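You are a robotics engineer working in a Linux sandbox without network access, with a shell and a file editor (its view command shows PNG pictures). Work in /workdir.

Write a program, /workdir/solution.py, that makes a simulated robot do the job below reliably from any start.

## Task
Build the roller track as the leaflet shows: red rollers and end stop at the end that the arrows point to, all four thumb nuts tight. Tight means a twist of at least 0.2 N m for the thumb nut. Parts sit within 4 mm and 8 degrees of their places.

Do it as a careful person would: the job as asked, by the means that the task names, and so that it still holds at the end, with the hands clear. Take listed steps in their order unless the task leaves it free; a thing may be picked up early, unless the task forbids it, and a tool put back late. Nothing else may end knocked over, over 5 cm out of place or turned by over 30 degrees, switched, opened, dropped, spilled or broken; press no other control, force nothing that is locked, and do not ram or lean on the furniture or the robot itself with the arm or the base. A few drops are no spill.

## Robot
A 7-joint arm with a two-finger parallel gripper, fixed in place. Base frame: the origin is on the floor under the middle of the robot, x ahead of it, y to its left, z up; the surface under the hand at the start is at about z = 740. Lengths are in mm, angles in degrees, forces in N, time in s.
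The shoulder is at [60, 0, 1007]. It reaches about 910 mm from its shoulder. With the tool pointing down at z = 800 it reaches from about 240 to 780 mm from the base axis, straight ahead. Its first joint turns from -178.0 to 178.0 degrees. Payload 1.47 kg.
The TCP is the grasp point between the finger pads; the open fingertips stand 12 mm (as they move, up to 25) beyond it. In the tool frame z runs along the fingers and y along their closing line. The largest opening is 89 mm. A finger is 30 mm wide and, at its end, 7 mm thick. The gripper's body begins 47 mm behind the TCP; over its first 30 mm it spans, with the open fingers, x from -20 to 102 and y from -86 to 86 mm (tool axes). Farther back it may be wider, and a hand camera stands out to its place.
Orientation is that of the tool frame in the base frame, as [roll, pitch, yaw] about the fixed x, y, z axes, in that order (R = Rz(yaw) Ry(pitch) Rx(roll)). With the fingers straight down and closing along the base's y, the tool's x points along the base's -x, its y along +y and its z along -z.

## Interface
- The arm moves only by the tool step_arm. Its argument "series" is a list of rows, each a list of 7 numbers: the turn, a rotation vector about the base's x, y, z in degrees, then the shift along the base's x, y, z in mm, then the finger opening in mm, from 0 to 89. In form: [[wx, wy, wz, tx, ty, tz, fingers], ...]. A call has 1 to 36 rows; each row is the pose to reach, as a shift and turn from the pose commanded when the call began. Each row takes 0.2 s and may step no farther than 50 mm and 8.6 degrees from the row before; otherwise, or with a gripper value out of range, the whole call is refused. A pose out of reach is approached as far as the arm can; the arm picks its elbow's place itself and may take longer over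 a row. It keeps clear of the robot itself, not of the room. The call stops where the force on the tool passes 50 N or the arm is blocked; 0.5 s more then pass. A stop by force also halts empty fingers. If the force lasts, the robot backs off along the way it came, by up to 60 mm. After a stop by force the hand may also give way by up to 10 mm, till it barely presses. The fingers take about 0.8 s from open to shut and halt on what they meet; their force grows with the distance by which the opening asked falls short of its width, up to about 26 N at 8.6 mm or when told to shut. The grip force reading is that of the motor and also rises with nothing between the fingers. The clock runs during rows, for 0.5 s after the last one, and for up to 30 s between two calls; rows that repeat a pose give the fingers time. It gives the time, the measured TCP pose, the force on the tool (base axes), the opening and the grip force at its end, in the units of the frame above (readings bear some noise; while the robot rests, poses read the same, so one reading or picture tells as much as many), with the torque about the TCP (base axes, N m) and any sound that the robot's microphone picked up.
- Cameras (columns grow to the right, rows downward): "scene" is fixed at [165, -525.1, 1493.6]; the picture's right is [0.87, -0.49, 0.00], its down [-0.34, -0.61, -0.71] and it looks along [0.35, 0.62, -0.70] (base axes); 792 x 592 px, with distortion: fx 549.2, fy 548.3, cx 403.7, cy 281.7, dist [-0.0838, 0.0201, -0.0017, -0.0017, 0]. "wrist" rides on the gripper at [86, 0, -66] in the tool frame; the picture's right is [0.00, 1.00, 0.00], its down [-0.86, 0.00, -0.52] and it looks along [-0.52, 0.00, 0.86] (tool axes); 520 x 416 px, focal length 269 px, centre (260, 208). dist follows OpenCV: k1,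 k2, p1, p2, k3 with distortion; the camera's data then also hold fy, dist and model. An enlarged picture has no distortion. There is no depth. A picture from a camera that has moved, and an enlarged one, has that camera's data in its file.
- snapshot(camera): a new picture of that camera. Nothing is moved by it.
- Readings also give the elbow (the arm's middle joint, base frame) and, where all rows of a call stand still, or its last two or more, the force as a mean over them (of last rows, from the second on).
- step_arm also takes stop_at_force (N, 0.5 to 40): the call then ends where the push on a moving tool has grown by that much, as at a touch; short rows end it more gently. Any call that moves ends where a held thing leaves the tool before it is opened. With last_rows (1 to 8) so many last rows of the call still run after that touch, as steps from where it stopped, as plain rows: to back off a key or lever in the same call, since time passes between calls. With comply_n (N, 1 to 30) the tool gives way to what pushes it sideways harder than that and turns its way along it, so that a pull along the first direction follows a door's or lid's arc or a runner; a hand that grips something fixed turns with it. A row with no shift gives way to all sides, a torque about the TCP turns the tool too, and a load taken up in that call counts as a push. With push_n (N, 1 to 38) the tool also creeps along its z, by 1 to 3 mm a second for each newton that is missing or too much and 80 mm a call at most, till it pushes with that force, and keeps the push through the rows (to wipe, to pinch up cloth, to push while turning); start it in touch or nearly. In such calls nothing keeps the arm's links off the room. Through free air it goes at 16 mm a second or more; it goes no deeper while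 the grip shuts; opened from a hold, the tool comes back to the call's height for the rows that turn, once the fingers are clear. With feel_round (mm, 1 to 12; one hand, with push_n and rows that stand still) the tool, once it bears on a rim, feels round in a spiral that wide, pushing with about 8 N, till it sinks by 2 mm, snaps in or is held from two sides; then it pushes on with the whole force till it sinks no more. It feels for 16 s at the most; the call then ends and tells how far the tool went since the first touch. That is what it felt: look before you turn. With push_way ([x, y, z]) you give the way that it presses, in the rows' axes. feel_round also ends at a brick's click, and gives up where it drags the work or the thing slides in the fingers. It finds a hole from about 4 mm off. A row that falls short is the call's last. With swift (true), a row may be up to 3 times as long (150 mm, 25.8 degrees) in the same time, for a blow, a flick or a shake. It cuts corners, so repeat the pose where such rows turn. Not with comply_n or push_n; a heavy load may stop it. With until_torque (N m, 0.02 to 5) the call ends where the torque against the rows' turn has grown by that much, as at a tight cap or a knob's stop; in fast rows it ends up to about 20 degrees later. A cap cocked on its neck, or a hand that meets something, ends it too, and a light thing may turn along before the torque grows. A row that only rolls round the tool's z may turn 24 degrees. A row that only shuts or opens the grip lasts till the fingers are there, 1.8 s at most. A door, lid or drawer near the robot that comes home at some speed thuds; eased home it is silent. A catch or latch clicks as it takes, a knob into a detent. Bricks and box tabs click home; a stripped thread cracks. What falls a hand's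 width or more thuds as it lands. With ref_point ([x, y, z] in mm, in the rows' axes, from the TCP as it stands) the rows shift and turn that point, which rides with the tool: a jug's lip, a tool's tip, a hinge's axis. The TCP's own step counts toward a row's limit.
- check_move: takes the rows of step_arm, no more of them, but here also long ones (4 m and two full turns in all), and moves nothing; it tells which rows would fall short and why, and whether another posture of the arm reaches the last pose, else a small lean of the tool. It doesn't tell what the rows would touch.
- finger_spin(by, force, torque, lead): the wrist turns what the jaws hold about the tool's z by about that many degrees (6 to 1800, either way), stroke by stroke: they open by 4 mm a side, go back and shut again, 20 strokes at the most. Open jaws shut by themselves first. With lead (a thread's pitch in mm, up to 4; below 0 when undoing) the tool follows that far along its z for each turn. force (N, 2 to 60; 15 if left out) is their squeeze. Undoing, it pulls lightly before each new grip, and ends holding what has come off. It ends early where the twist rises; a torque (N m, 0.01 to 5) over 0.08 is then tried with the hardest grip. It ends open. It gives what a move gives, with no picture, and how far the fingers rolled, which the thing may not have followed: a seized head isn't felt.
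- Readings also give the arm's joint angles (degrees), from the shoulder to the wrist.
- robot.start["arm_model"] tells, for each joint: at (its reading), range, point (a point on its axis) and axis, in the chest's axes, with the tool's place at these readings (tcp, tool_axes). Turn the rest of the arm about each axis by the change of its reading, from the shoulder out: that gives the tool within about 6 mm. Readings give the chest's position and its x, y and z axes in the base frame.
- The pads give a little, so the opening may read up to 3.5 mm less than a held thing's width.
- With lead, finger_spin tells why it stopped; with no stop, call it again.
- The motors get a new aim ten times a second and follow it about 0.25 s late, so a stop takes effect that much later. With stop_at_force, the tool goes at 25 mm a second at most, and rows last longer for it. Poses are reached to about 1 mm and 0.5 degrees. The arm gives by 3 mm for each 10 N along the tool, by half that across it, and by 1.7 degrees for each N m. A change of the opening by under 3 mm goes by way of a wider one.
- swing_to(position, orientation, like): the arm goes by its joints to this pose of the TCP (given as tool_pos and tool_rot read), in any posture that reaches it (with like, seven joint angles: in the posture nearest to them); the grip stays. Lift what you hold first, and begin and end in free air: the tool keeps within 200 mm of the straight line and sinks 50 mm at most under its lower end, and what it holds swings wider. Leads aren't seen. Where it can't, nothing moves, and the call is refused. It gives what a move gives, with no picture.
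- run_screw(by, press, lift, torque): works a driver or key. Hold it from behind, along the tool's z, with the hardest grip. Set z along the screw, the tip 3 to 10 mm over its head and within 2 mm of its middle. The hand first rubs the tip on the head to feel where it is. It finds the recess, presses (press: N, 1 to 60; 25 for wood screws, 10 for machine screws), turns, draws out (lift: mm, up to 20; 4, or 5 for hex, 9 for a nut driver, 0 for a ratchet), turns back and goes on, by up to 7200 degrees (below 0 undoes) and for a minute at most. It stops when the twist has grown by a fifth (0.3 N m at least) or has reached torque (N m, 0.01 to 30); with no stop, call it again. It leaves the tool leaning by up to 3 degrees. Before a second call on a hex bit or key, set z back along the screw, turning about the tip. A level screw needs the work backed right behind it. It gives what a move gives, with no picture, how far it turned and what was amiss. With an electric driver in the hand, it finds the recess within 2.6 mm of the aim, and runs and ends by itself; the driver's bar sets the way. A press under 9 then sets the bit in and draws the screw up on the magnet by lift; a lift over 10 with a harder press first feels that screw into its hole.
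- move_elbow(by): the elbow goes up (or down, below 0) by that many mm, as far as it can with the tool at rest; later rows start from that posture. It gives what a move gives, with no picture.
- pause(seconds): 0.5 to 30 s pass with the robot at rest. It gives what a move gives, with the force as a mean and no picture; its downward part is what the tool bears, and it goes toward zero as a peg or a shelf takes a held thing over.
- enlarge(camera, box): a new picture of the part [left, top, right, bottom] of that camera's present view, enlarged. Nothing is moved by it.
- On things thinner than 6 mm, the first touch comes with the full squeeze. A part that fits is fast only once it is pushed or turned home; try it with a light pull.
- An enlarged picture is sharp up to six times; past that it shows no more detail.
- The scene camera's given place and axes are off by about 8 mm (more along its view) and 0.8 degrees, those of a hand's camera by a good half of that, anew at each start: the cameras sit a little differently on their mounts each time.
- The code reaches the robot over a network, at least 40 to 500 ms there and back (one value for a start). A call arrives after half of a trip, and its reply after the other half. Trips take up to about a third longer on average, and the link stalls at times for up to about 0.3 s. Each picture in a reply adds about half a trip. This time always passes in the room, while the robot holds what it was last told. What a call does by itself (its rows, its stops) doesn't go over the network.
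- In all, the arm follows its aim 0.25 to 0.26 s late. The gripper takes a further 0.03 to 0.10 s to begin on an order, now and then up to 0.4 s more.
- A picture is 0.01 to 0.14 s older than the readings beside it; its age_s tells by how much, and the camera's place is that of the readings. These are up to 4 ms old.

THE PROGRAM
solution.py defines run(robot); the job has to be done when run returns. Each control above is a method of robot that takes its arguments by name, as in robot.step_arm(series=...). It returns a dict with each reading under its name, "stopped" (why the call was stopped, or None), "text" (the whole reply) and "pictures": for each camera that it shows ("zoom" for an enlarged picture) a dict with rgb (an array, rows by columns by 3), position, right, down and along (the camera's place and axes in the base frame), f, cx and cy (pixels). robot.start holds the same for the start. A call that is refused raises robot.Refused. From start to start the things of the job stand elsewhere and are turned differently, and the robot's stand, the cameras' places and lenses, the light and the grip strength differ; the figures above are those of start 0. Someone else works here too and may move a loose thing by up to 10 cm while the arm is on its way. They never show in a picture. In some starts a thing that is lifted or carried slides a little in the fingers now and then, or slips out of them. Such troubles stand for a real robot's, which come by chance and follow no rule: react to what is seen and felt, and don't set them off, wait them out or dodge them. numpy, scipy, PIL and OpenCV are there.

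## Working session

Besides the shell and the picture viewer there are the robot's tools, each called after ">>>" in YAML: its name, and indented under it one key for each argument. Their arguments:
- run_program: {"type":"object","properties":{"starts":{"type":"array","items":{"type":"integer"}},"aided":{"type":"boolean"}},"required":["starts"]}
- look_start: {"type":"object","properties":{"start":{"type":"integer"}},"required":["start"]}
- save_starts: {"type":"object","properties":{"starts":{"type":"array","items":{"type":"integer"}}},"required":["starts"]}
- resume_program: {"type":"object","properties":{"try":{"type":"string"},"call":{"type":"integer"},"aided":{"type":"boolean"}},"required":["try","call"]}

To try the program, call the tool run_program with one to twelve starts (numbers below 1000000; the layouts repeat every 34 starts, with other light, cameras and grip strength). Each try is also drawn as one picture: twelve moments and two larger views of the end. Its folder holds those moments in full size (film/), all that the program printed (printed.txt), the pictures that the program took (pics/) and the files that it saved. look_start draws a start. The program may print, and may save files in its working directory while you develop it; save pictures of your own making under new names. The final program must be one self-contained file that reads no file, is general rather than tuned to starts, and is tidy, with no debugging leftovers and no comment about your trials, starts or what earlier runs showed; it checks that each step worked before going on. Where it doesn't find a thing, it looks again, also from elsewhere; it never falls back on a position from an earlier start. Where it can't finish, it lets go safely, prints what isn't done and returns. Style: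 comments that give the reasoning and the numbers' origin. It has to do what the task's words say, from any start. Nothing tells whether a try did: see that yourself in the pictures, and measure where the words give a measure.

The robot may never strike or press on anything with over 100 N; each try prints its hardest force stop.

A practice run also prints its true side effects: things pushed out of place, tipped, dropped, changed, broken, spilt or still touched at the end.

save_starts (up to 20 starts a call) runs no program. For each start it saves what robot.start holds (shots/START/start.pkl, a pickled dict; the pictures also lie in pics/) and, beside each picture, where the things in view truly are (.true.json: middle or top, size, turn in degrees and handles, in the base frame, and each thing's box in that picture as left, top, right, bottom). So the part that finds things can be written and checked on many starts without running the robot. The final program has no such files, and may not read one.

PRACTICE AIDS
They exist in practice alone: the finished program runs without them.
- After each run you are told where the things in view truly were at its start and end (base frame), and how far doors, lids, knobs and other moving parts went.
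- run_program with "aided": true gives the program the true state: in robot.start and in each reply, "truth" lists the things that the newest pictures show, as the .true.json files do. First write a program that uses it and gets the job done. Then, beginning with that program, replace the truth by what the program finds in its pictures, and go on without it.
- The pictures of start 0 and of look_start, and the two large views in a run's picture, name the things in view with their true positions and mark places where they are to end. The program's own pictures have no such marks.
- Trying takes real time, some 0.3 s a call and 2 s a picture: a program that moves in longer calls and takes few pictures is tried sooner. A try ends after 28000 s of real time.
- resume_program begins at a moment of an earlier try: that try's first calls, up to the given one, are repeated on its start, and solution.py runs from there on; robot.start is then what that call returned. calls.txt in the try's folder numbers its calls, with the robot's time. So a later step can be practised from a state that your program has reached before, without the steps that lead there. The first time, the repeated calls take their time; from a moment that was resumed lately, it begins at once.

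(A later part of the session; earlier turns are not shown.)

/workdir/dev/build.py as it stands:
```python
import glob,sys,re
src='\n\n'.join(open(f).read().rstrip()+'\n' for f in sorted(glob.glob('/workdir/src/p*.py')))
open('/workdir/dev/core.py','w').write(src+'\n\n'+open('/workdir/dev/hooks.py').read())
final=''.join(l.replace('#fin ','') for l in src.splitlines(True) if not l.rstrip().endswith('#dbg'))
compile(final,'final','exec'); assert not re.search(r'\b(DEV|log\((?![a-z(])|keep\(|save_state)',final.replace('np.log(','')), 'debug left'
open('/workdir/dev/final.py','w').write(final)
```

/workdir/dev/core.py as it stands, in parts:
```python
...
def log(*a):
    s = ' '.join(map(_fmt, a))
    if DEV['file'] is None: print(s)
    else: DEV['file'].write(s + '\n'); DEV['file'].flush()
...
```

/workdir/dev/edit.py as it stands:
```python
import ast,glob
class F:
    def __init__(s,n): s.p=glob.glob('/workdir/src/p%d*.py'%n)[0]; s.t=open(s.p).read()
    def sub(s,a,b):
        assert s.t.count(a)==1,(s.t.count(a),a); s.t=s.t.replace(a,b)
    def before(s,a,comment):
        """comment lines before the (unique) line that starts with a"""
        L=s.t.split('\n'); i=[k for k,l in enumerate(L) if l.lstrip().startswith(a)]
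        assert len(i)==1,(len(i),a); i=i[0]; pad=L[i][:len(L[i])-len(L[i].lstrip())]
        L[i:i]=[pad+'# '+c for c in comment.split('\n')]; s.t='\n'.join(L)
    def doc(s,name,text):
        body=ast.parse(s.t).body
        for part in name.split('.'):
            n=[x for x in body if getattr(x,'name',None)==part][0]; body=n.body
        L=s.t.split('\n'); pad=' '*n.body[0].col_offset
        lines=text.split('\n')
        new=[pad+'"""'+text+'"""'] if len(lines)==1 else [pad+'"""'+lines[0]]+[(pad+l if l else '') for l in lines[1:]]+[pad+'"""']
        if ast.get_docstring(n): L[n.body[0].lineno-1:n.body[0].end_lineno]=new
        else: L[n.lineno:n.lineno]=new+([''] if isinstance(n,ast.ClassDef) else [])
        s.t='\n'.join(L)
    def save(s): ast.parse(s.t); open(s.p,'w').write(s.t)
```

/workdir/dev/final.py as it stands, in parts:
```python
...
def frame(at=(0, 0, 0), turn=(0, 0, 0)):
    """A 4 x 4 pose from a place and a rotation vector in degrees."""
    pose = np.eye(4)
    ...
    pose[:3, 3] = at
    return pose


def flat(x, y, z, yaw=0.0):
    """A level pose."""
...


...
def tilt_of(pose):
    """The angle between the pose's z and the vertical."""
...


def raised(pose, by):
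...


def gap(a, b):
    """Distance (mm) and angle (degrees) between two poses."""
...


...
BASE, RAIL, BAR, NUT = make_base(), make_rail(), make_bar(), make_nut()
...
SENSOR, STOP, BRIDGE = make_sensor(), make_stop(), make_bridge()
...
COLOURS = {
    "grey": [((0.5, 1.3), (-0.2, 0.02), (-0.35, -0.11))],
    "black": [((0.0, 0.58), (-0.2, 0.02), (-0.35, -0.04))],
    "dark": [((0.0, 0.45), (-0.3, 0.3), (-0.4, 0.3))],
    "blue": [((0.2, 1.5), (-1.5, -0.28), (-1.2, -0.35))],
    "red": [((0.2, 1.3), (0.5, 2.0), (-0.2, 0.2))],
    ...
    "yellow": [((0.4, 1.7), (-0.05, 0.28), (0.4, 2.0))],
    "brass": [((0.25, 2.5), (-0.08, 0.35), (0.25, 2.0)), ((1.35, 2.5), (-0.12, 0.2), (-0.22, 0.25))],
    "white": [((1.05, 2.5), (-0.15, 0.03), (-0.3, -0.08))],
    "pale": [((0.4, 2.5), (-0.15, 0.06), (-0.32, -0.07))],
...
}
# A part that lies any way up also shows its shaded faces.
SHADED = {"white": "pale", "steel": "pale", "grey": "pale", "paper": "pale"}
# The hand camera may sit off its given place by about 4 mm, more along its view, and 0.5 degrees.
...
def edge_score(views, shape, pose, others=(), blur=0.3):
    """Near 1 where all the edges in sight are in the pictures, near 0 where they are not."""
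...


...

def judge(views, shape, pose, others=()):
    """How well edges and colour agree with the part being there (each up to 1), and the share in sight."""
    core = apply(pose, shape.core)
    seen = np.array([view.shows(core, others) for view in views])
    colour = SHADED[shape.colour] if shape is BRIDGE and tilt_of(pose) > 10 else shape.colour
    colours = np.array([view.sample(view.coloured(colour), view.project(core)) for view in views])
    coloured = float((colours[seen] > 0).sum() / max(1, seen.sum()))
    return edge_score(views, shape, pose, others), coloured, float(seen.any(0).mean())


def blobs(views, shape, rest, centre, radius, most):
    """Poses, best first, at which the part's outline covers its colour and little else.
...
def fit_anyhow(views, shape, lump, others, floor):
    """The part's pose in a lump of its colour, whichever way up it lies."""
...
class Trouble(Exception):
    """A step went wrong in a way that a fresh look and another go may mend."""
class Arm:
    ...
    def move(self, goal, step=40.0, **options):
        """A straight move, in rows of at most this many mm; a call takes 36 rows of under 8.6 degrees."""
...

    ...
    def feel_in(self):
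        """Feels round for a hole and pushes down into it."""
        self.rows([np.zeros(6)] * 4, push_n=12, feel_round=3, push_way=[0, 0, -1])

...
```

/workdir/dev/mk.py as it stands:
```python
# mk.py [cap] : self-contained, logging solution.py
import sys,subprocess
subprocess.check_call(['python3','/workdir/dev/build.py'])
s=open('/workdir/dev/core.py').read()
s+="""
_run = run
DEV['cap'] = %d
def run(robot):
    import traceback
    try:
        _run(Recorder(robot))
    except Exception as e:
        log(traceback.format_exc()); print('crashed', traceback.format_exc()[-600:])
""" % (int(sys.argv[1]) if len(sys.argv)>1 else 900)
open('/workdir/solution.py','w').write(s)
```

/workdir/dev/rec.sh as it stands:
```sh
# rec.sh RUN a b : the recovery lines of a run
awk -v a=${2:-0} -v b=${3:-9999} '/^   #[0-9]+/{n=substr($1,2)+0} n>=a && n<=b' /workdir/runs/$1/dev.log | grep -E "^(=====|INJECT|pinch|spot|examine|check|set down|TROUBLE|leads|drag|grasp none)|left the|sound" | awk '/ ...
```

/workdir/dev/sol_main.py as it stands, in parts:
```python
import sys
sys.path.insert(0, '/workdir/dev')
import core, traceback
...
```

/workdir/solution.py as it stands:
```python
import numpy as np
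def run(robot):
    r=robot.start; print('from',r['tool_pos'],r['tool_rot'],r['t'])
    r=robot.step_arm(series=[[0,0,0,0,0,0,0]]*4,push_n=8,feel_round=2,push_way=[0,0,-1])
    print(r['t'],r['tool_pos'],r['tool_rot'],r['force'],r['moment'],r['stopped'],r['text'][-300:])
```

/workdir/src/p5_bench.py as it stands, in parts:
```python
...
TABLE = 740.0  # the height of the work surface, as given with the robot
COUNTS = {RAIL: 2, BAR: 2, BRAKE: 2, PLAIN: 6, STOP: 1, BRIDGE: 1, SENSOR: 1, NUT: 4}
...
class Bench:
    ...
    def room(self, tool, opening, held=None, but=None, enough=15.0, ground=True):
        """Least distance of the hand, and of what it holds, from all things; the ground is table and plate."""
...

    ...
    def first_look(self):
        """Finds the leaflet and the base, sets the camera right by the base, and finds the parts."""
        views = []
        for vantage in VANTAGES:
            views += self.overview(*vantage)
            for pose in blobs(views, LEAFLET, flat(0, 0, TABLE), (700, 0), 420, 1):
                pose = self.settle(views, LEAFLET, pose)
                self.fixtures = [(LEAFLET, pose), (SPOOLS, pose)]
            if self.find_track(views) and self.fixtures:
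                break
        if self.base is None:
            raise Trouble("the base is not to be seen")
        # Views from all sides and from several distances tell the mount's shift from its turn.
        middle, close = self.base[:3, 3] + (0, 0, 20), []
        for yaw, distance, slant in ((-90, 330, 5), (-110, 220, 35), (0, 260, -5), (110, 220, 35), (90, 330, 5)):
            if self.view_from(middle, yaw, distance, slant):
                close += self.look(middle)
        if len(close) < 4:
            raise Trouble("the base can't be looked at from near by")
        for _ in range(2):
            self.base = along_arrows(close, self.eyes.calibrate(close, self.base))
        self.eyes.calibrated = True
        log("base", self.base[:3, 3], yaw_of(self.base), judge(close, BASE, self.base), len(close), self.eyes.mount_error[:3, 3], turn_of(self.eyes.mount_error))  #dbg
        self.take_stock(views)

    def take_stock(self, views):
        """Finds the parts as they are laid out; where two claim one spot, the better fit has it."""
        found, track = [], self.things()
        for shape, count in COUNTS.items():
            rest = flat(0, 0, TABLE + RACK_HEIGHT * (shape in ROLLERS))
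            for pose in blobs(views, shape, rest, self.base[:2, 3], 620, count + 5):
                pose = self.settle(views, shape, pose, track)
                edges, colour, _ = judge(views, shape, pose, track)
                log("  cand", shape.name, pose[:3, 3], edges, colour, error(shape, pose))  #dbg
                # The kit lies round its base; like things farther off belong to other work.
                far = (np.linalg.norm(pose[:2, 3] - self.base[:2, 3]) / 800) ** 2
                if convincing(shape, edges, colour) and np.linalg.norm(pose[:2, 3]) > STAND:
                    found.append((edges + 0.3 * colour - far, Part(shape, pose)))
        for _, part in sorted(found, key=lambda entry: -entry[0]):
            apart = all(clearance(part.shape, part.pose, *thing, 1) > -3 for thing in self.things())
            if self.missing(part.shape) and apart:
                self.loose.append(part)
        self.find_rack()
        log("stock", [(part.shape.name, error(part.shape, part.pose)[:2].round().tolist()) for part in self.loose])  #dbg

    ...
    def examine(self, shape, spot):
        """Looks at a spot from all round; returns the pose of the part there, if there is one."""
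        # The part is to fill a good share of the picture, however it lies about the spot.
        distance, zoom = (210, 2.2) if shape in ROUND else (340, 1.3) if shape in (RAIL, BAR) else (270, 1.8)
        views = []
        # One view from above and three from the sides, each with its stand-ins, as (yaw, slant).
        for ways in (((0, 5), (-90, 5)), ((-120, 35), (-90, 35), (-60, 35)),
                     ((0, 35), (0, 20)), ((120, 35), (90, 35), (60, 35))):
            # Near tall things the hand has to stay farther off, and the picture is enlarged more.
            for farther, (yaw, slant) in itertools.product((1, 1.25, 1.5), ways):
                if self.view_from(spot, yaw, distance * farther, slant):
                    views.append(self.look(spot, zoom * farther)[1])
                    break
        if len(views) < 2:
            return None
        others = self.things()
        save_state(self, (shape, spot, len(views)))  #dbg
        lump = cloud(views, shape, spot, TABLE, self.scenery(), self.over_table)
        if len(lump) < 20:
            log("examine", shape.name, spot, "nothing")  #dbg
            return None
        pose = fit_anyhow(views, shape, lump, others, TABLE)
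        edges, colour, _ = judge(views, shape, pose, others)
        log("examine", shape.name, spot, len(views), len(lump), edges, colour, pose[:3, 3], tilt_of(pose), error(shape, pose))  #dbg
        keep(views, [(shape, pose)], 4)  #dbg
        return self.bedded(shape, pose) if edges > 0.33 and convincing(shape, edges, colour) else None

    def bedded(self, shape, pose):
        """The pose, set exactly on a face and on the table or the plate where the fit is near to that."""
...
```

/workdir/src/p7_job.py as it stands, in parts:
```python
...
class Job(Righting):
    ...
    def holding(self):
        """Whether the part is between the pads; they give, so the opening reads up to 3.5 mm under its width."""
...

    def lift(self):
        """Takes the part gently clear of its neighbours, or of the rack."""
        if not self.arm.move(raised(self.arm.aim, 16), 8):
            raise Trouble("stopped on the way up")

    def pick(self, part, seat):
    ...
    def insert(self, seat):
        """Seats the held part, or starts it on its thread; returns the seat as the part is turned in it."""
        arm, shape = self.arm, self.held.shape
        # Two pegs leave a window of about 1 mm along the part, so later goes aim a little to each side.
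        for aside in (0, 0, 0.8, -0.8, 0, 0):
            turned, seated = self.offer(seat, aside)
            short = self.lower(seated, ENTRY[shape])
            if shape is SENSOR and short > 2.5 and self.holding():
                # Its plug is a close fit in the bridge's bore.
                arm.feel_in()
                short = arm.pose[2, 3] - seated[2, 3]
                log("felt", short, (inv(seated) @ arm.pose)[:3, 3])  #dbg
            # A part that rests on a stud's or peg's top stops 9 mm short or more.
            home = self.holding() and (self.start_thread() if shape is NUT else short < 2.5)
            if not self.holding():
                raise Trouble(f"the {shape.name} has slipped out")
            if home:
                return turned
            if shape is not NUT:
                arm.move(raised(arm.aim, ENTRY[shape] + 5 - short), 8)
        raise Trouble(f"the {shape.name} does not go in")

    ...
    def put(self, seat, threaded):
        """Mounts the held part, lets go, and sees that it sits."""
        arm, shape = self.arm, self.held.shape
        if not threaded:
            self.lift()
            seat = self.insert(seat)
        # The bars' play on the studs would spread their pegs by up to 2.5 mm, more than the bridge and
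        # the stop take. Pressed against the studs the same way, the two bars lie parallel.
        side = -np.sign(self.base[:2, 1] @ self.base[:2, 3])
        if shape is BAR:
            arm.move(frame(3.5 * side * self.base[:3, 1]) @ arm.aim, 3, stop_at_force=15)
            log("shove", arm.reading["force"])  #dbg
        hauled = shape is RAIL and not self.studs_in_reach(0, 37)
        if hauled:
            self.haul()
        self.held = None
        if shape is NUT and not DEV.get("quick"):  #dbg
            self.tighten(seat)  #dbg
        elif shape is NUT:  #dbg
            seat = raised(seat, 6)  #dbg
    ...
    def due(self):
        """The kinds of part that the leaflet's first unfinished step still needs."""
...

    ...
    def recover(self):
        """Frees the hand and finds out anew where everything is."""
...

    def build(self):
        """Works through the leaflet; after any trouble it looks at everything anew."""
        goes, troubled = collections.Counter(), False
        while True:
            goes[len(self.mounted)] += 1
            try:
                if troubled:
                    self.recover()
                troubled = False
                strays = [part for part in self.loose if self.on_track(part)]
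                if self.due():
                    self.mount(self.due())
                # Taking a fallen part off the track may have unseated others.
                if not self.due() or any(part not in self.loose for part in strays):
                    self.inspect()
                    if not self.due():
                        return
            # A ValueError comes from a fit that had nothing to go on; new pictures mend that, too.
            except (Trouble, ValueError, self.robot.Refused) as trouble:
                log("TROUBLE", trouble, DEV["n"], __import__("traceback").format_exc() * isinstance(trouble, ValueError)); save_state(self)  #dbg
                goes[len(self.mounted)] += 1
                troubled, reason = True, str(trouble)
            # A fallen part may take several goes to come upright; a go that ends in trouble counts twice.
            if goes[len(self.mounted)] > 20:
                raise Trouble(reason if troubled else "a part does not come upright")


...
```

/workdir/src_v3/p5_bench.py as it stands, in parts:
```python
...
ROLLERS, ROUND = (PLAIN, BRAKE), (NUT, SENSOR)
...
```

```bash
cd /workdir && cp -r src src_v5 && cat > /tmp/t5.py <<'E'
import sys; sys.path.insert(0,'/workdir/dev')
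from edit import F
f=F(3)
f.sub('''    "brass": [((0.25, 2.5), (-0.08, 0.35), (0.25, 2.0)), ((1.35, 2.5), (-0.12, 0.2), (-0.22, 0.25))],
''','''    "dull brass": [((0.25, 2.5), (-0.08, 0.35), (0.25, 2.0))],
''')
f.sub('''}
# A part that lies''','''}
# The lamp may glint white on a nut.
COLOURS["brass"] = COLOURS["dull brass"] + [((1.35, 2.5), (-0.12, 0.2), (-0.22, 0.25))]
# A part that lies''')
f.sub('def judge(views, shape, pose, others=()):','def judge(views, shape, pose, others=(), colour=None):')
f.sub('''    colour = SHADED[shape.colour] if shape is BRIDGE and tilt_of(pose) > 10 else shape.colour
''','''    colour = colour or (SHADED[shape.colour] if shape is BRIDGE and tilt_of(pose) > 10 else shape.colour)
''')
f.save()

f=F(4)
f.sub("push_n=12, feel_round=3,","push_n=12, feel_round=2,")
f.doc('Arm.feel_in',"Feels round for a hole, as far as picture and arm may err together, and pushes down into it.")
f.save()

f=F(5)
f.sub("        self.take_stock(views)\n","        self.take_stock(views, close[::2])\n")
f.sub("    def take_stock(self, views):","    def take_stock(self, above, aslant):")
f.sub('''            for pose in blobs(views, shape, rest, self.base[:2, 3], 620, count + 5):
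''','''            # From straight above a nut and the sensor look alike; a slanted view shows their heights.
            views = above + aslant * (shape in ROUND)
            for pose in blobs(above, shape, rest, self.base[:2, 3], 620, count + 5):
''')
f.sub('''        edges, colour, _ = judge(views, shape, pose, others)
        log("examine", shape.name, spot, len(views)''','''        # A nut doesn't glint toward all sides, while a white thing is bright from all of them.
        edges, colour, _ = judge(views, shape, pose, others, "dull brass" if shape is NUT else None)
        log("examine", shape.name, spot, len(views)''')
f.sub('''        return self.bedded(shape, pose) if edges > 0.33''','''        # The sensor's model fits a nut fairly well, though never as well as the nut's own.
        if shape is SENSOR and edge_score(views, NUT, fit_anyhow(views, NUT, lump, others, TABLE), others) > edges:
            return None
        return self.bedded(shape, pose) if edges > 0.33''')
f.save()

f=F(7)
f.sub('''    def lift(self):''','''    def lift(self, by=16):''')
f.sub('''        if not self.arm.move(raised(self.arm.aim, 16), 8):
            raise Trouble("stopped on the way up")
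''','''        if not self.arm.move(raised(self.arm.aim, by), 8):
            raise Trouble("stopped on the way up")

    def carry_inward(self):
        """Carries the part low toward the track, just over the 16 mm of a nut, as far as the way is clear."""
        self.lift(25)
        arm, ends = self.arm, []
        x, y = self.base[:2, 3] - arm.aim[:2, 3]
        for bearing in np.degrees(np.arctan2(y, x)) + np.array([0, -30, 30]):
            step, pose = frame(10 * flat(0, 0, 0, bearing)[:3, 0]), arm.aim
            while gap(pose, arm.aim)[0] < 125 and self.room(step @ pose, self.width, self.held, enough=7) >= 7:
                pose = step @ pose
            ends.append(pose)
        goal = min(ends, key=lambda pose: gap(pose, self.base)[0])
        log("inward", goal[:3, 3] - arm.aim[:3, 3])  #dbg
        if gap(goal, arm.aim)[0] > 15 and not arm.move(goal, 20):
            raise Trouble("stopped on the way")
''')
f.sub('''        if not threaded:
            self.lift()
            seat = self.insert(seat)
''','''        if not threaded:
            # Falling from a height by the table's edge, a round part could roll off. The low way is
            # only safe while all the other parts are accounted for.
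            if shape in ROUND and sum(map(self.missing, COUNTS)) == 1:
                self.carry_inward()
            else:
                self.lift()
            seat = self.insert(seat)
''')
f.sub('''        for aside in (0, 0, 0.8, -0.8, 0, 0):
''','''        for go, aside in enumerate((0, 0, 0.8, -0.8, 0, 0)):
''')
f.sub('''            if shape is SENSOR and short > 2.5 and self.holding():
                # Its plug is a close fit in the bridge's bore.
                arm.feel_in()
''','''            # The sensor's plug is a close fit, so it feels its way in at once. A part with two holes
            # does so only once a second measurement has not helped.
            feels = shape is SENSOR or go > 0 and shape in (RAIL, BAR, BRIDGE, STOP)
            if feels and short > 2.5 and self.holding():
                arm.feel_in()
''')
f.sub('''                    self.recover()
                troubled = False
''','''                    self.recover()
                    if self.due() and not any(part.shape in self.due() for part in self.loose):
                        vain_searches += 1
                troubled = False
''')
f.sub("goes, troubled = collections.Counter(), False","goes, vain_searches, troubled = collections.Counter(), 0, False")
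f.sub("if goes[len(self.mounted)] > 20:","if goes[len(self.mounted)] > 20 or vain_searches > 3:")
f.save()
E
python3 /tmp/t5.py && python3 dev/mk.py 1500 && awk 'length>120{print FILENAME": "FNR": "length}' dev/final.py; grep -n "self.width\b\|self.origin" src/p5_bench.py src/p7_job.py; cat dev/sol_main.py
```

```text
src/p7_job.py:118:        self.held, self.width, self.origin = Part(part.shape, inv(arm.pose) @ part.pose), width, arm.aim
src/p7_job.py:126:        return -4.5 < self.arm.width - self.width < 2
src/p7_job.py:140:            while gap(pose, arm.aim)[0] < 125 and self.room(step @ pose, self.width, self.held, enough=7) >= 7:
src/p7_job.py:525:                self.travel(self.origin)
src/p7_job.py:526:                goal = self.origin
src/p7_job.py:542:        near = self.origin[:3, 3] if self.held and self.holding() else self.arm.pose[:3, 3]
import sys
sys.path.insert(0, '/workdir/dev')
import core, traceback
core.DEV['quick'] = True
def run(robot):
    try:
        core.run(core.Recorder(robot))
    except Exception as e:
        core.log(traceback.format_exc()); print('crashed', traceback.format_exc()[-600:])
```

```bash
cd /workdir && python3 - <<'E'
import sys; sys.path.insert(0,'/workdir/dev')
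from edit import F
f=F(4)
f.sub("feel_round=2, push_way=[0, 0, -1])\n","feel_round=2, push_way=[0, 0, -1])\n        self.aim = self.pose\n")
f.save()
E
python3 dev/mk.py 1500
```

```text
(no output)
```

>>> run_program:
  starts: [250,251,252,253,254,255,256,257]

```text
start 250: the program ran to its end; ended at 917 s after 502 calls; force stops 0; side effects: none; picture: runs/037_start250/film.png
truly, at the start (base frame, mm): track base middle [731.0, 16.0, 772.0], turned -99.0 degrees; notched rail middle [649.0, 226.0, 755.0], turned 0.0 degrees; guide bar middle [638.0, 368.0, 753.0], turned 4.0 degrees; notched rail middle [642.0, 313.0, 755.0], turned 178.0 degrees; guide bar middle [659.0, 417.0, 753.0], turned 1.0 degrees; plain roller middle [500.0, -235.0, 759.0], turned 0.0 degrees; plain roller middle [542.0, -235.0, 759.0], turned 0.0 degrees; plain roller middle [626.0, -235.0, 759.0], turned 0.0 degrees; plain roller middle [668.0, -235.0, 759.0], turned 0.0 degrees; plain roller middle [752.0, -235.0, 759.0], turned 0.0 degrees; plain roller middle [794.0, -235.0, 759.0], turned 0.0 degrees; brake roller middle [584.0, -235.0, 759.0], turned 0.0 degrees; brake roller middle [710.0, -235.0, 759.0], turned 0.0 degrees; end stop middle [532.0, -58.0, 750.0], turned 54.0 degrees; sensor bridge middle [701.0, -337.0, 765.0], turned -113.0 degrees; tray sensor middle [580.0, 36.0, 755.0], turned -40.0 degrees
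truly, at the end (base frame, mm): track base middle [708.0, 17.0, 772.0], turned -99.0 degrees; notched rail middle [661.0, 23.0, 765.0], turned -99.0 degrees; guide bar middle [753.0, 9.0, 793.0], turned -99.0 degrees; notched rail middle [754.0, 9.0, 765.0], turned 81.0 degrees; guide bar middle [660.0, 23.0, 793.0], turned 81.0 degrees; plain roller middle [726.0, 134.0, 771.0], turned 81.0 degrees; plain roller middle [721.0, 100.0, 771.0], turned 81.0 degrees; plain roller middle [716.0, 67.0, 771.0], turned 81.0 degrees; plain roller middle [710.0, 33.0, 771.0], turned 81.0 degrees; plain roller middle [705.0, -1.0, 771.0], turned 81.0 degrees; plain roller middle [700.0, -35.0, 771.0], turned 81.0 degrees; brake roller middle [689.0, -102.0, 771.0], turned -99.0 degrees; brake roller middle [695.0, -68.0, 771.0], turned 81.0 degrees; end stop middle [685.0, -131.0, 806.0], turned 81.0 degrees; sensor bridge middle [730.0, 162.0, 821.0], turned -99.0 degrees; tray sensor middle [730.0, 162.0, 850.0], turned -34.0 degrees
The roller track is built.

start 251: the program ran to its end; ended at 823 s after 478 calls; force stops 0; side effects: none; picture: runs/037_start251/film.png
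truly, at the start (base frame, mm): track base middle [678.0, 50.0, 772.0], turned -87.0 degrees; notched rail middle [604.0, 275.0, 755.0], turned -2.0 degrees; guide bar middle [570.0, 368.0, 753.0], turned 180.0 degrees; notched rail middle [600.0, 319.0, 755.0], turned 0.0 degrees; guide bar middle [585.0, 440.0, 753.0], turned -3.0 degrees; plain roller middle [468.0, -313.0, 759.0], turned 15.0 degrees; plain roller middle [509.0, -303.0, 759.0], turned 15.0 degrees; plain roller middle [590.0, -281.0, 759.0], turned 15.0 degrees; plain roller middle [631.0, -270.0, 759.0], turned 15.0 degrees; plain roller middle [712.0, -249.0, 759.0], turned 15.0 degrees; plain roller middle [753.0, -238.0, 759.0], turned 15.0 degrees; brake roller middle [550.0, -292.0, 759.0], turned 15.0 degrees; brake roller middle [671.0, -260.0, 759.0], turned 15.0 degrees; end stop middle [444.0, -69.0, 750.0], turned -19.0 degrees; sensor bridge middle [536.0, -45.0, 765.0], turned 174.0 degrees; tray sensor middle [423.0, 21.0, 755.0], turned -66.0 degrees
truly, at the end (base frame, mm): track base middle [677.0, 50.0, 772.0], turned -87.0 degrees; notched rail middle [725.0, 54.0, 765.0], turned -87.0 degrees; guide bar middle [723.0, 54.0, 793.0], turned 93.0 degrees; notched rail middle [630.0, 49.0, 765.0], turned -87.0 degrees; guide bar middle [629.0, 48.0, 793.0], turned -87.0 degrees; plain roller middle [669.0, 170.0, 771.0], turned -87.0 degrees; plain roller middle [671.0, 136.0, 771.0], turned 93.0 degrees; plain roller middle [674.0, 102.0, 771.0], turned 93.0 degrees; plain roller middle [675.0, 69.0, 771.0], turned 93.0 degrees; plain roller middle [677.0, 34.0, 771.0], turned 93.0 degrees; plain roller middle [679.0, 0.0, 771.0], turned 93.0 degrees; brake roller middle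 [683.0, -68.0, 771.0], turned 93.0 degrees; brake roller middle [682.0, -34.0, 771.0], turned 93.0 degrees; end stop middle [684.0, -97.0, 806.0], turned 93.0 degrees; sensor bridge middle [669.0, 199.0, 821.0], turned 93.0 degrees; tray sensor middle [669.0, 199.0, 850.0], turned -49.0 degrees
The roller track is built.

start 252: the program ran to its end; ended at 1804 s after 959 calls; force stops 0; side effects: none; picture: runs/037_start252/film.png
truly, at the start (base frame, mm): track base middle [589.0, -87.0, 772.0], turned -89.0 degrees; notched rail middle [546.0, 121.0, 755.0], turned 3.0 degrees; guide bar middle [553.0, 207.0, 753.0], turned 2.0 degrees; notched rail middle [541.0, 166.0, 755.0], turned -1.0 degrees; guide bar middle [597.0, 289.0, 753.0], turned -178.0 degrees; plain roller middle [478.0, -431.0, 759.0], turned 2.0 degrees; plain roller middle [520.0, -430.0, 759.0], turned 2.0 degrees; plain roller middle [603.0, -428.0, 759.0], turned 2.0 degrees; plain roller middle [645.0, -427.0, 759.0], turned 2.0 degrees; plain roller middle [729.0, -425.0, 759.0], turned 2.0 degrees; plain roller middle [771.0, -423.0, 759.0], turned 2.0 degrees; brake roller middle [561.0, -429.0, 759.0], turned 2.0 degrees; brake roller middle [687.0, -426.0, 759.0], turned 2.0 degrees; end stop middle [431.0, -270.0, 750.0], turned 26.0 degrees; sensor bridge middle [429.0, -110.0, 765.0], turned -101.0 degrees; tray sensor middle [365.0, -241.0, 755.0], turned 168.0 degrees
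truly, at the end (base frame, mm): track base middle [589.0, -87.0, 772.0], turned -89.0 degrees; notched rail middle [637.0, -86.0, 765.0], turned -89.0 degrees; guide bar middle [635.0, -87.0, 793.0], turned -89.0 degrees; notched rail middle [542.0, -88.0, 765.0], turned -89.0 degrees; guide bar middle [541.0, -88.0, 793.0], turned 91.0 degrees; plain roller middle [587.0, 32.0, 771.0], turned 91.0 degrees; plain roller middle [588.0, -1.0, 771.0], turned 91.0 degrees; plain roller middle [589.0, -35.0, 771.0], turned 91.0 degrees; plain roller middle [589.0, -70.0, 771.0], turned 91.0 degrees; plain roller middle [590.0, -104.0, 771.0], turned 91.0 degrees; plain roller middle [590.0, -138.0, 771.0], turned 91.0 degrees; brake roller middle [591.0, -206.0, 771.0], turned 91.0 degrees; brake roller middle [591.0, -172.0, 771.0], turned 91.0 degrees; end stop middle [591.0, -236.0, 806.0], turned -89.0 degrees; sensor bridge middle [587.0, 61.0, 821.0], turned -89.0 degrees; tray sensor middle [587.0, 61.0, 850.0], turned -161.0 degrees
The roller track is built.

start 253: the program ran to its end; ended at 1032 s after 516 calls; force stops 0; side effects: none; picture: runs/037_start253/film.png
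truly, at the start (base frame, mm): track base middle [653.0, -28.0, 772.0], turned 89.0 degrees; notched rail middle [550.0, 170.0, 755.0], turned 0.0 degrees; guide bar middle [550.0, 268.0, 753.0], turned 0.0 degrees; notched rail middle [549.0, 219.0, 755.0], turned -5.0 degrees; guide bar middle [517.0, 336.0, 753.0], turned 1.0 degrees; plain roller middle [439.0, -348.0, 759.0], turned 0.0 degrees; plain roller middle [481.0, -348.0, 759.0], turned 0.0 degrees; plain roller middle [565.0, -348.0, 759.0], turned 0.0 degrees; plain roller middle [607.0, -348.0, 759.0], turned 0.0 degrees; plain roller middle [691.0, -348.0, 759.0], turned 0.0 degrees; plain roller middle [733.0, -349.0, 759.0], turned 0.0 degrees; brake roller middle [523.0, -348.0, 759.0], turned 0.0 degrees; brake roller middle [649.0, -348.0, 759.0], turned 0.0 degrees; end stop middle [378.0, -215.0, 750.0], turned -7.0 degrees; sensor bridge middle [482.0, -136.0, 765.0], turned -157.0 degrees; tray sensor middle [537.0, 102.0, 755.0], turned -63.0 degrees
truly, at the end (base frame, mm): track base middle [652.0, -28.0, 772.0], turned 89.0 degrees; notched rail middle [699.0, -29.0, 765.0], turned -91.0 degrees; guide bar middle [698.0, -30.0, 793.0], turned -91.0 degrees; notched rail middle [605.0, -27.0, 765.0], turned -91.0 degrees; guide bar middle [604.0, -28.0, 793.0], turned -91.0 degrees; plain roller middle [650.0, -148.0, 771.0], turned -91.0 degrees; plain roller middle [651.0, -114.0, 771.0], turned 89.0 degrees; plain roller middle [651.0, -79.0, 771.0], turned 89.0 degrees; plain roller middle [651.0, -45.0, 771.0], turned 89.0 degrees; plain roller middle [652.0, -11.0, 771.0], turned 89.0 degrees; plain roller middle [652.0, 22.0, 771.0], turned 89.0 degrees; brake roller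 middle [654.0, 91.0, 771.0], turned 89.0 degrees; brake roller middle [652.0, 57.0, 771.0], turned 89.0 degrees; end stop middle [654.0, 120.0, 806.0], turned -91.0 degrees; sensor bridge middle [649.0, -176.0, 821.0], turned 89.0 degrees; tray sensor middle [649.0, -176.0, 850.0], turned -79.0 degrees
The roller track is built.

start 254: the program ran to its end; ended at 916 s after 535 calls; force stops 0; side effects: none; picture: runs/037_start254/film.png
truly, at the start (base frame, mm): track base middle [600.0, -79.0, 772.0], turned -91.0 degrees; notched rail middle [541.0, 128.0, 755.0], turned 0.0 degrees; guide bar middle [593.0, 225.0, 753.0], turned 0.0 degrees; notched rail middle [592.0, 166.0, 755.0], turned 0.0 degrees; guide bar middle [596.0, 273.0, 753.0], turned -1.0 degrees; plain roller middle [477.0, -422.0, 759.0], turned 6.0 degrees; plain roller middle [519.0, -418.0, 759.0], turned 6.0 degrees; plain roller middle [603.0, -409.0, 759.0], turned 6.0 degrees; plain roller middle [644.0, -405.0, 759.0], turned 6.0 degrees; plain roller middle [728.0, -396.0, 759.0], turned 6.0 degrees; plain roller middle [770.0, -391.0, 759.0], turned 6.0 degrees; brake roller middle [561.0, -413.0, 759.0], turned 6.0 degrees; brake roller middle [686.0, -400.0, 759.0], turned 6.0 degrees; end stop middle [406.0, -381.0, 750.0], turned 176.0 degrees; sensor bridge middle [441.0, -251.0, 765.0], turned 79.0 degrees; tray sensor middle [433.0, -188.0, 755.0], turned 87.0 degrees
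truly, at the end (base frame, mm): track base middle [600.0, -79.0, 772.0], turned -91.0 degrees; notched rail middle [647.0, -80.0, 765.0], turned -91.0 degrees; guide bar middle [646.0, -80.0, 793.0], turned -91.0 degrees; notched rail middle [552.0, -78.0, 765.0], turned -91.0 degrees; guide bar middle [552.0, -79.0, 793.0], turned -91.0 degrees; plain roller middle [600.0, 40.0, 771.0], turned 89.0 degrees; plain roller middle [601.0, 6.0, 771.0], turned 89.0 degrees; plain roller middle [600.0, -27.0, 771.0], turned 89.0 degrees; plain roller middle [599.0, -62.0, 771.0], turned 89.0 degrees; plain roller middle [598.0, -96.0, 771.0], turned 89.0 degrees; plain roller middle [598.0, -130.0, 771.0], turned 89.0 degrees; brake roller middle [598.0, -198.0, 771.0], turned 89.0 degrees; brake roller middle [598.0, -164.0, 771.0], turned 89.0 degrees; end stop middle [597.0, -228.0, 806.0], turned -91.0 degrees; sensor bridge middle [602.0, 68.0, 821.0], turned 89.0 degrees; tray sensor middle [602.0, 67.0, 850.0], turned 101.0 degrees
The roller track is built.

start 255: the program ran to its end; ended at 812 s after 478 calls; force stops 0; side effects: none; picture: runs/037_start255/film.png
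truly, at the start (base frame, mm): track base middle [618.0, -31.0, 772.0], turned -90.0 degrees; notched rail middle [550.0, 170.0, 755.0], turned 0.0 degrees; guide bar middle [554.0, 278.0, 753.0], turned 179.0 degrees; notched rail middle [559.0, 213.0, 755.0], turned -2.0 degrees; guide bar middle [549.0, 340.0, 753.0], turned -2.0 degrees; plain roller middle [470.0, -360.0, 759.0], turned -9.0 degrees; plain roller middle [511.0, -366.0, 759.0], turned -9.0 degrees; plain roller middle [594.0, -379.0, 759.0], turned -9.0 degrees; plain roller middle [636.0, -386.0, 759.0], turned -9.0 degrees; plain roller middle [719.0, -399.0, 759.0], turned -9.0 degrees; plain roller middle [760.0, -405.0, 759.0], turned -9.0 degrees; brake roller middle [553.0, -373.0, 759.0], turned -9.0 degrees; brake roller middle [677.0, -392.0, 759.0], turned -9.0 degrees; end stop middle [382.0, -205.0, 750.0], turned 2.0 degrees; sensor bridge middle [441.0, -126.0, 765.0], turned -7.0 degrees; tray sensor middle [356.0, 127.0, 755.0], turned -99.0 degrees
truly, at the end (base frame, mm): track base middle [618.0, -31.0, 772.0], turned -90.0 degrees; notched rail middle [665.0, -32.0, 765.0], turned -90.0 degrees; guide bar middle [664.0, -32.0, 793.0], turned 90.0 degrees; notched rail middle [571.0, -32.0, 765.0], turned -90.0 degrees; guide bar middle [572.0, -31.0, 793.0], turned -90.0 degrees; plain roller middle [618.0, 88.0, 771.0], turned -90.0 degrees; plain roller middle [618.0, 54.0, 771.0], turned 90.0 degrees; plain roller middle [618.0, 20.0, 771.0], turned 90.0 degrees; plain roller middle [617.0, -14.0, 771.0], turned 90.0 degrees; plain roller middle [618.0, -48.0, 771.0], turned 90.0 degrees; plain roller middle [618.0, -83.0, 771.0], turned 90.0 degrees; brake roller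 middle [617.0, -151.0, 771.0], turned 90.0 degrees; brake roller middle [618.0, -117.0, 771.0], turned 90.0 degrees; end stop middle [617.0, -180.0, 806.0], turned 89.0 degrees; sensor bridge middle [619.0, 117.0, 821.0], turned -91.0 degrees; tray sensor middle [619.0, 117.0, 850.0], turned -85.0 degrees
The roller track is built.

start 256: the program ran to its end; ended at 936 s after 489 calls; force stops 0; side effects: none; picture: runs/037_start256/film.png
truly, at the start (base frame, mm): track base middle [614.0, 33.0, 772.0], turned -87.0 degrees; notched rail middle [572.0, 264.0, 755.0], turned -6.0 degrees; guide bar middle [565.0, 413.0, 753.0], turned 1.0 degrees; notched rail middle [559.0, 319.0, 755.0], turned 0.0 degrees; guide bar middle [524.0, 467.0, 753.0], turned -177.0 degrees; plain roller middle [491.0, -304.0, 759.0], turned 10.0 degrees; plain roller middle [532.0, -297.0, 759.0], turned 10.0 degrees; plain roller middle [615.0, -283.0, 759.0], turned 10.0 degrees; plain roller middle [657.0, -276.0, 759.0], turned 10.0 degrees; plain roller middle [739.0, -262.0, 759.0], turned 10.0 degrees; plain roller middle [781.0, -255.0, 759.0], turned 10.0 degrees; brake roller middle [574.0, -290.0, 759.0], turned 10.0 degrees; brake roller middle [698.0, -269.0, 759.0], turned 10.0 degrees; end stop middle [364.0, -89.0, 750.0], turned -18.0 degrees; sensor bridge middle [444.0, -94.0, 765.0], turned 168.0 degrees; tray sensor middle [501.0, 104.0, 755.0], turned -91.0 degrees
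truly, at the end (base frame, mm): track base middle [613.0, 33.0, 772.0], turned -87.0 degrees; notched rail middle [661.0, 36.0, 765.0], turned -88.0 degrees; guide bar middle [659.0, 35.0, 793.0], turned -87.0 degrees; notched rail middle [567.0, 32.0, 765.0], turned -88.0 degrees; guide bar middle [566.0, 31.0, 793.0], turned 93.0 degrees; plain roller middle [608.0, 152.0, 771.0], turned -87.0 degrees; plain roller middle [610.0, 119.0, 771.0], turned 93.0 degrees; plain roller middle [610.0, 84.0, 771.0], turned 93.0 degrees; plain roller middle [613.0, 51.0, 771.0], turned 93.0 degrees; plain roller middle [613.0, 17.0, 771.0], turned 93.0 degrees; plain roller middle [615.0, -18.0, 771.0], turned 93.0 degrees; brake roller middle [619.0, -85.0, 771.0], turned 93.0 degrees; brake roller middle [618.0, -51.0, 771.0], turned 93.0 degrees; end stop middle [619.0, -114.0, 806.0], turned -87.0 degrees; sensor bridge middle [607.0, 181.0, 821.0], turned 93.0 degrees; tray sensor middle [607.0, 182.0, 850.0], turned -73.0 degrees
The roller track is built.

start 257: the program ran to its end; ended at 1079 s after 535 calls; force stops 0; side effects: none; picture: runs/037_start257/film.png
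truly, at the start (base frame, mm): track base middle [548.0, 51.0, 772.0], turned -89.0 degrees; notched rail middle [494.0, 273.0, 755.0], turned -2.0 degrees; guide bar middle [578.0, 391.0, 753.0], turned 1.0 degrees; notched rail middle [532.0, 333.0, 755.0], turned 2.0 degrees; guide bar middle [529.0, 458.0, 753.0], turned -176.0 degrees; plain roller middle [345.0, -296.0, 759.0], turned 5.0 degrees; plain roller middle [387.0, -293.0, 759.0], turned 5.0 degrees; plain roller middle [471.0, -286.0, 759.0], turned 5.0 degrees; plain roller middle [513.0, -282.0, 759.0], turned 5.0 degrees; plain roller middle [596.0, -275.0, 759.0], turned 5.0 degrees; plain roller middle [638.0, -272.0, 759.0], turned 5.0 degrees; brake roller middle [429.0, -289.0, 759.0], turned 5.0 degrees; brake roller middle [555.0, -279.0, 759.0], turned 5.0 degrees; end stop middle [369.0, -76.0, 750.0], turned -24.0 degrees; sensor bridge middle [382.0, 30.0, 765.0], turned -88.0 degrees; tray sensor middle [679.0, -44.0, 755.0], turned 74.0 degrees
truly, at the end (base frame, mm): track base middle [548.0, 52.0, 772.0], turned -89.0 degrees; notched rail middle [596.0, 53.0, 765.0], turned -89.0 degrees; guide bar middle [594.0, 52.0, 793.0], turned -89.0 degrees; notched rail middle [502.0, 51.0, 765.0], turned -89.0 degrees; guide bar middle [501.0, 51.0, 793.0], turned 91.0 degrees; plain roller middle [546.0, 171.0, 771.0], turned 91.0 degrees; plain roller middle [547.0, 137.0, 771.0], turned -89.0 degrees; plain roller middle [548.0, 104.0, 771.0], turned 91.0 degrees; plain roller middle [548.0, 69.0, 771.0], turned 91.0 degrees; plain roller middle [549.0, 35.0, 771.0], turned 91.0 degrees; plain roller middle [549.0, 1.0, 771.0], turned 91.0 degrees; brake roller middle [550.0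, -67.0, 771.0], turned 91.0 degrees; brake roller middle [550.0, -33.0, 771.0], turned 91.0 degrees; end stop middle [550.0, -97.0, 806.0], turned 91.0 degrees; sensor bridge middle [546.0, 200.0, 821.0], turned -89.0 degrees; tray sensor middle [547.0, 200.0, 850.0], turned 89.0 degrees
The roller track is built.
```

```bash
cd /workdir && ls && ls runs | tail -12 && bash dev/rec.sh 037_start252 2>&1 | tail -60; grep -h "TROUBLE" runs/037_*/dev.log | head -40
```

```text
dev
pics
runs
shots
solution.py
src
src_v3
src_v4
src_v5
start0
033_start249
034_start247
035_start247
036_start139
037_start250
037_start251
037_start252
037_start253
037_start254
037_start255
037_start256
037_start257
spot [480. 200. 740.] -104.10 lean 42.00 8009
check end stop 0.89 0.89 1.00 moved [0.24 0.15 0.13] [-0.   -0.   -0.04] err [nan nan nan nan]
set down 0.78 24.00
examine end stop [480.  200.  761.2] 4 1923 0.85 0.88 [486.68 197.51 759.46] 178.94 [nan nan nan nan]
===== 18 end stop 661 tilt 180.00 [-285.75  -97.2    19.7 ]
pinch 19.19 24 34 roll -129 -> [-129] lean 0.00 [ -0.     0.   -17.08]
spot [530. 190. 740.] -44.10 lean 51.00 7217
check end stop 0.89 0.95 1.00 moved [0.01 0.02 0.06] [-0.   -0.    0.01] err [nan nan nan nan]
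   #669 swing  g 0.00 22.40 stopped: the held thing left the tool; the commanded pose is now the measured one
TROUBLE stopped on the way 669 
leads end stop [[484.0, 191.0], [485.0, 204.0], [627.0, 348.0]]
examine end stop [483.54 190.5  765.  ] 4 1977 0.83 0.91 [482.75 197.5  759.7 ] 178.85 [nan nan nan nan]
===== 18 end stop 699 tilt 180.00 [-285.86 -101.17   19.63]
pinch 19.47 24 34 roll -135 -> [-180] lean 10.00 [  0.55   0.   -16.14]
spot [490. 180. 740.] -134.13 lean 45.86 8896
check end stop 0.89 0.95 1.00 moved [0.07 0.2  0.12] [-0.   -0.    0.08] err [nan nan nan nan]
set down 0.03 23.90
examine end stop [490.   180.   760.86] 4 1296 0.79 0.58 [491.18 175.75 751.62] 89.61 [nan nan nan nan]
===== 18 end stop 726 tilt 90.00 [-263.98  -93.07   12.  ]
pinch 0.30 20 30 roll -39 -> [0] lean 0.00 [  0.  -26.2  10. ]
spot [ 430. -260.  740.] -89.13 lean 51.00 8161
check end stop 0.83 0.32 1.00 moved [-0.26  0.19  0.07] [-0.   -0.11  0.  ] err [nan nan nan nan]
set down -0.23 20.00
examine end stop [ 430.   -260.    746.17] 4 1530 0.83 0.90 [ 425.83 -260.92  759.87] 179.27 [nan nan nan nan]
===== 18 end stop 754 tilt 180.00 [ 171.64 -165.05   19.7 ]
pinch 19.53 24 34 roll -180 -> [-180] lean 0.00 [-0.    0.   -8.08]
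spot [480. 200. 740.] 45.87 lean 0.00 16130
check end stop 0.88 0.95 1.00 moved [0.07 0.23 0.14] [-0.   -0.    0.07] err [nan nan nan nan]
set down 3.02 24.10
examine end stop [480.  200.  759.7] 4 1843 0.86 0.87 [480.19 199.46 759.51] 179.74 [nan nan nan nan]
===== 18 end stop 782 tilt 180.00 [-287.85 -103.7    19.7 ]
pinch 19.91 24 34 roll -132 -> [-129] lean 0.00 [ -0.     0.   -15.08]
spot [490. 170. 740.] -14.13 lean 48.00 8568
check end stop 0.89 0.97 1.00 moved [-0.04  0.08  0.03] [-0.    0.    0.02] err [nan nan nan nan]
set down -0.16 24.00
examine end stop [490.   170.   760.46] 4 1359 0.81 0.55 [491.72 176.25 751.65] 90.07 [nan nan nan nan]
===== 18 end stop 809 tilt 90.00 [-264.47  -92.52   12.  ]
pinch 0.79 20 30 roll -42 -> [0] lean 20.00 [ -6.56 -29.72  10.  ]
spot [470. 220. 740.] 15.87 lean 51.04 8361
check end stop 0.86 0.41 1.00 moved [0.09 0.11 0.35] [ 0.   -0.01 -0.  ] err [nan nan nan nan]
set down 0.52 19.90
examine end stop [470.   220.   746.56] 4 1882 0.82 0.87 [468.59 217.85 759.75] 179.14 [nan nan nan nan]
===== 18 end stop 836 tilt 180.00 [-306.42 -115.02   19.7 ]
pinch 20.19 24 34 roll -138 -> [-180] lean 0.00 [ -0.     0.   -13.08]
spot [540. 200. 740.] -74.13 lean 42.00 9124
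check end stop 0.89 0.87 1.00 moved [-0.01 -0.07  0.01] [-0.   -0.   -0.03] err [nan nan nan nan]
set down 0.28 23.90
examine end stop [540.  200.  761.2] 4 1966 0.83 0.87 [549.38 202.52 759.7 ] 178.70 [nan nan nan nan]
===== 18 end stop 870 tilt 180.00 [-289.86  -34.47   19.7 ]
pinch 20.19 24 34 roll -129 -> [-129] lean 0.00 [ -0.     0.   -17.08]
spot [420. 210. 740.] -89.13 lean 51.00 8346
check end stop 0.89 0.97 1.00 moved [-0.11  0.24  0.05] [ 0.   -0.    0.06] err [nan nan nan nan]
set down 0.23 24.20
examine end stop [420.   210.   760.02] 4 1820 0.85 0.64 [417.83 209.89 759.33] 124.86 [nan nan nan nan]
===== 18 end stop 897 tilt 124.86 [-299.23 -165.9    19.34]
pinch 2.57 20 30 roll 42 -> [0] lean 39.54 [ 6.56 29.72 10.  ]
spot [480. 200. 740.] 135.87 lean 51.04 8273
check end stop 0.88 0.40 1.00 moved [-0.82 -0.53 -0.34] [-0.   -0.01  0.01] err [nan nan nan nan]
set down -0.78 19.80
examine end stop [480.   200.   746.56] 4 1966 0.85 0.99 [474.63 197.68 739.61] 0.10 [nan nan nan nan]
TROUBLE stopped on the way 493 
TROUBLE the end stop is not where it was 525 
TROUBLE stopped on the way 669 
TROUBLE the notched rail has slipped out 53 
TROUBLE the thumb nut is not where it was 398 
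TROUBLE the plain roller is not where it was 67 
```

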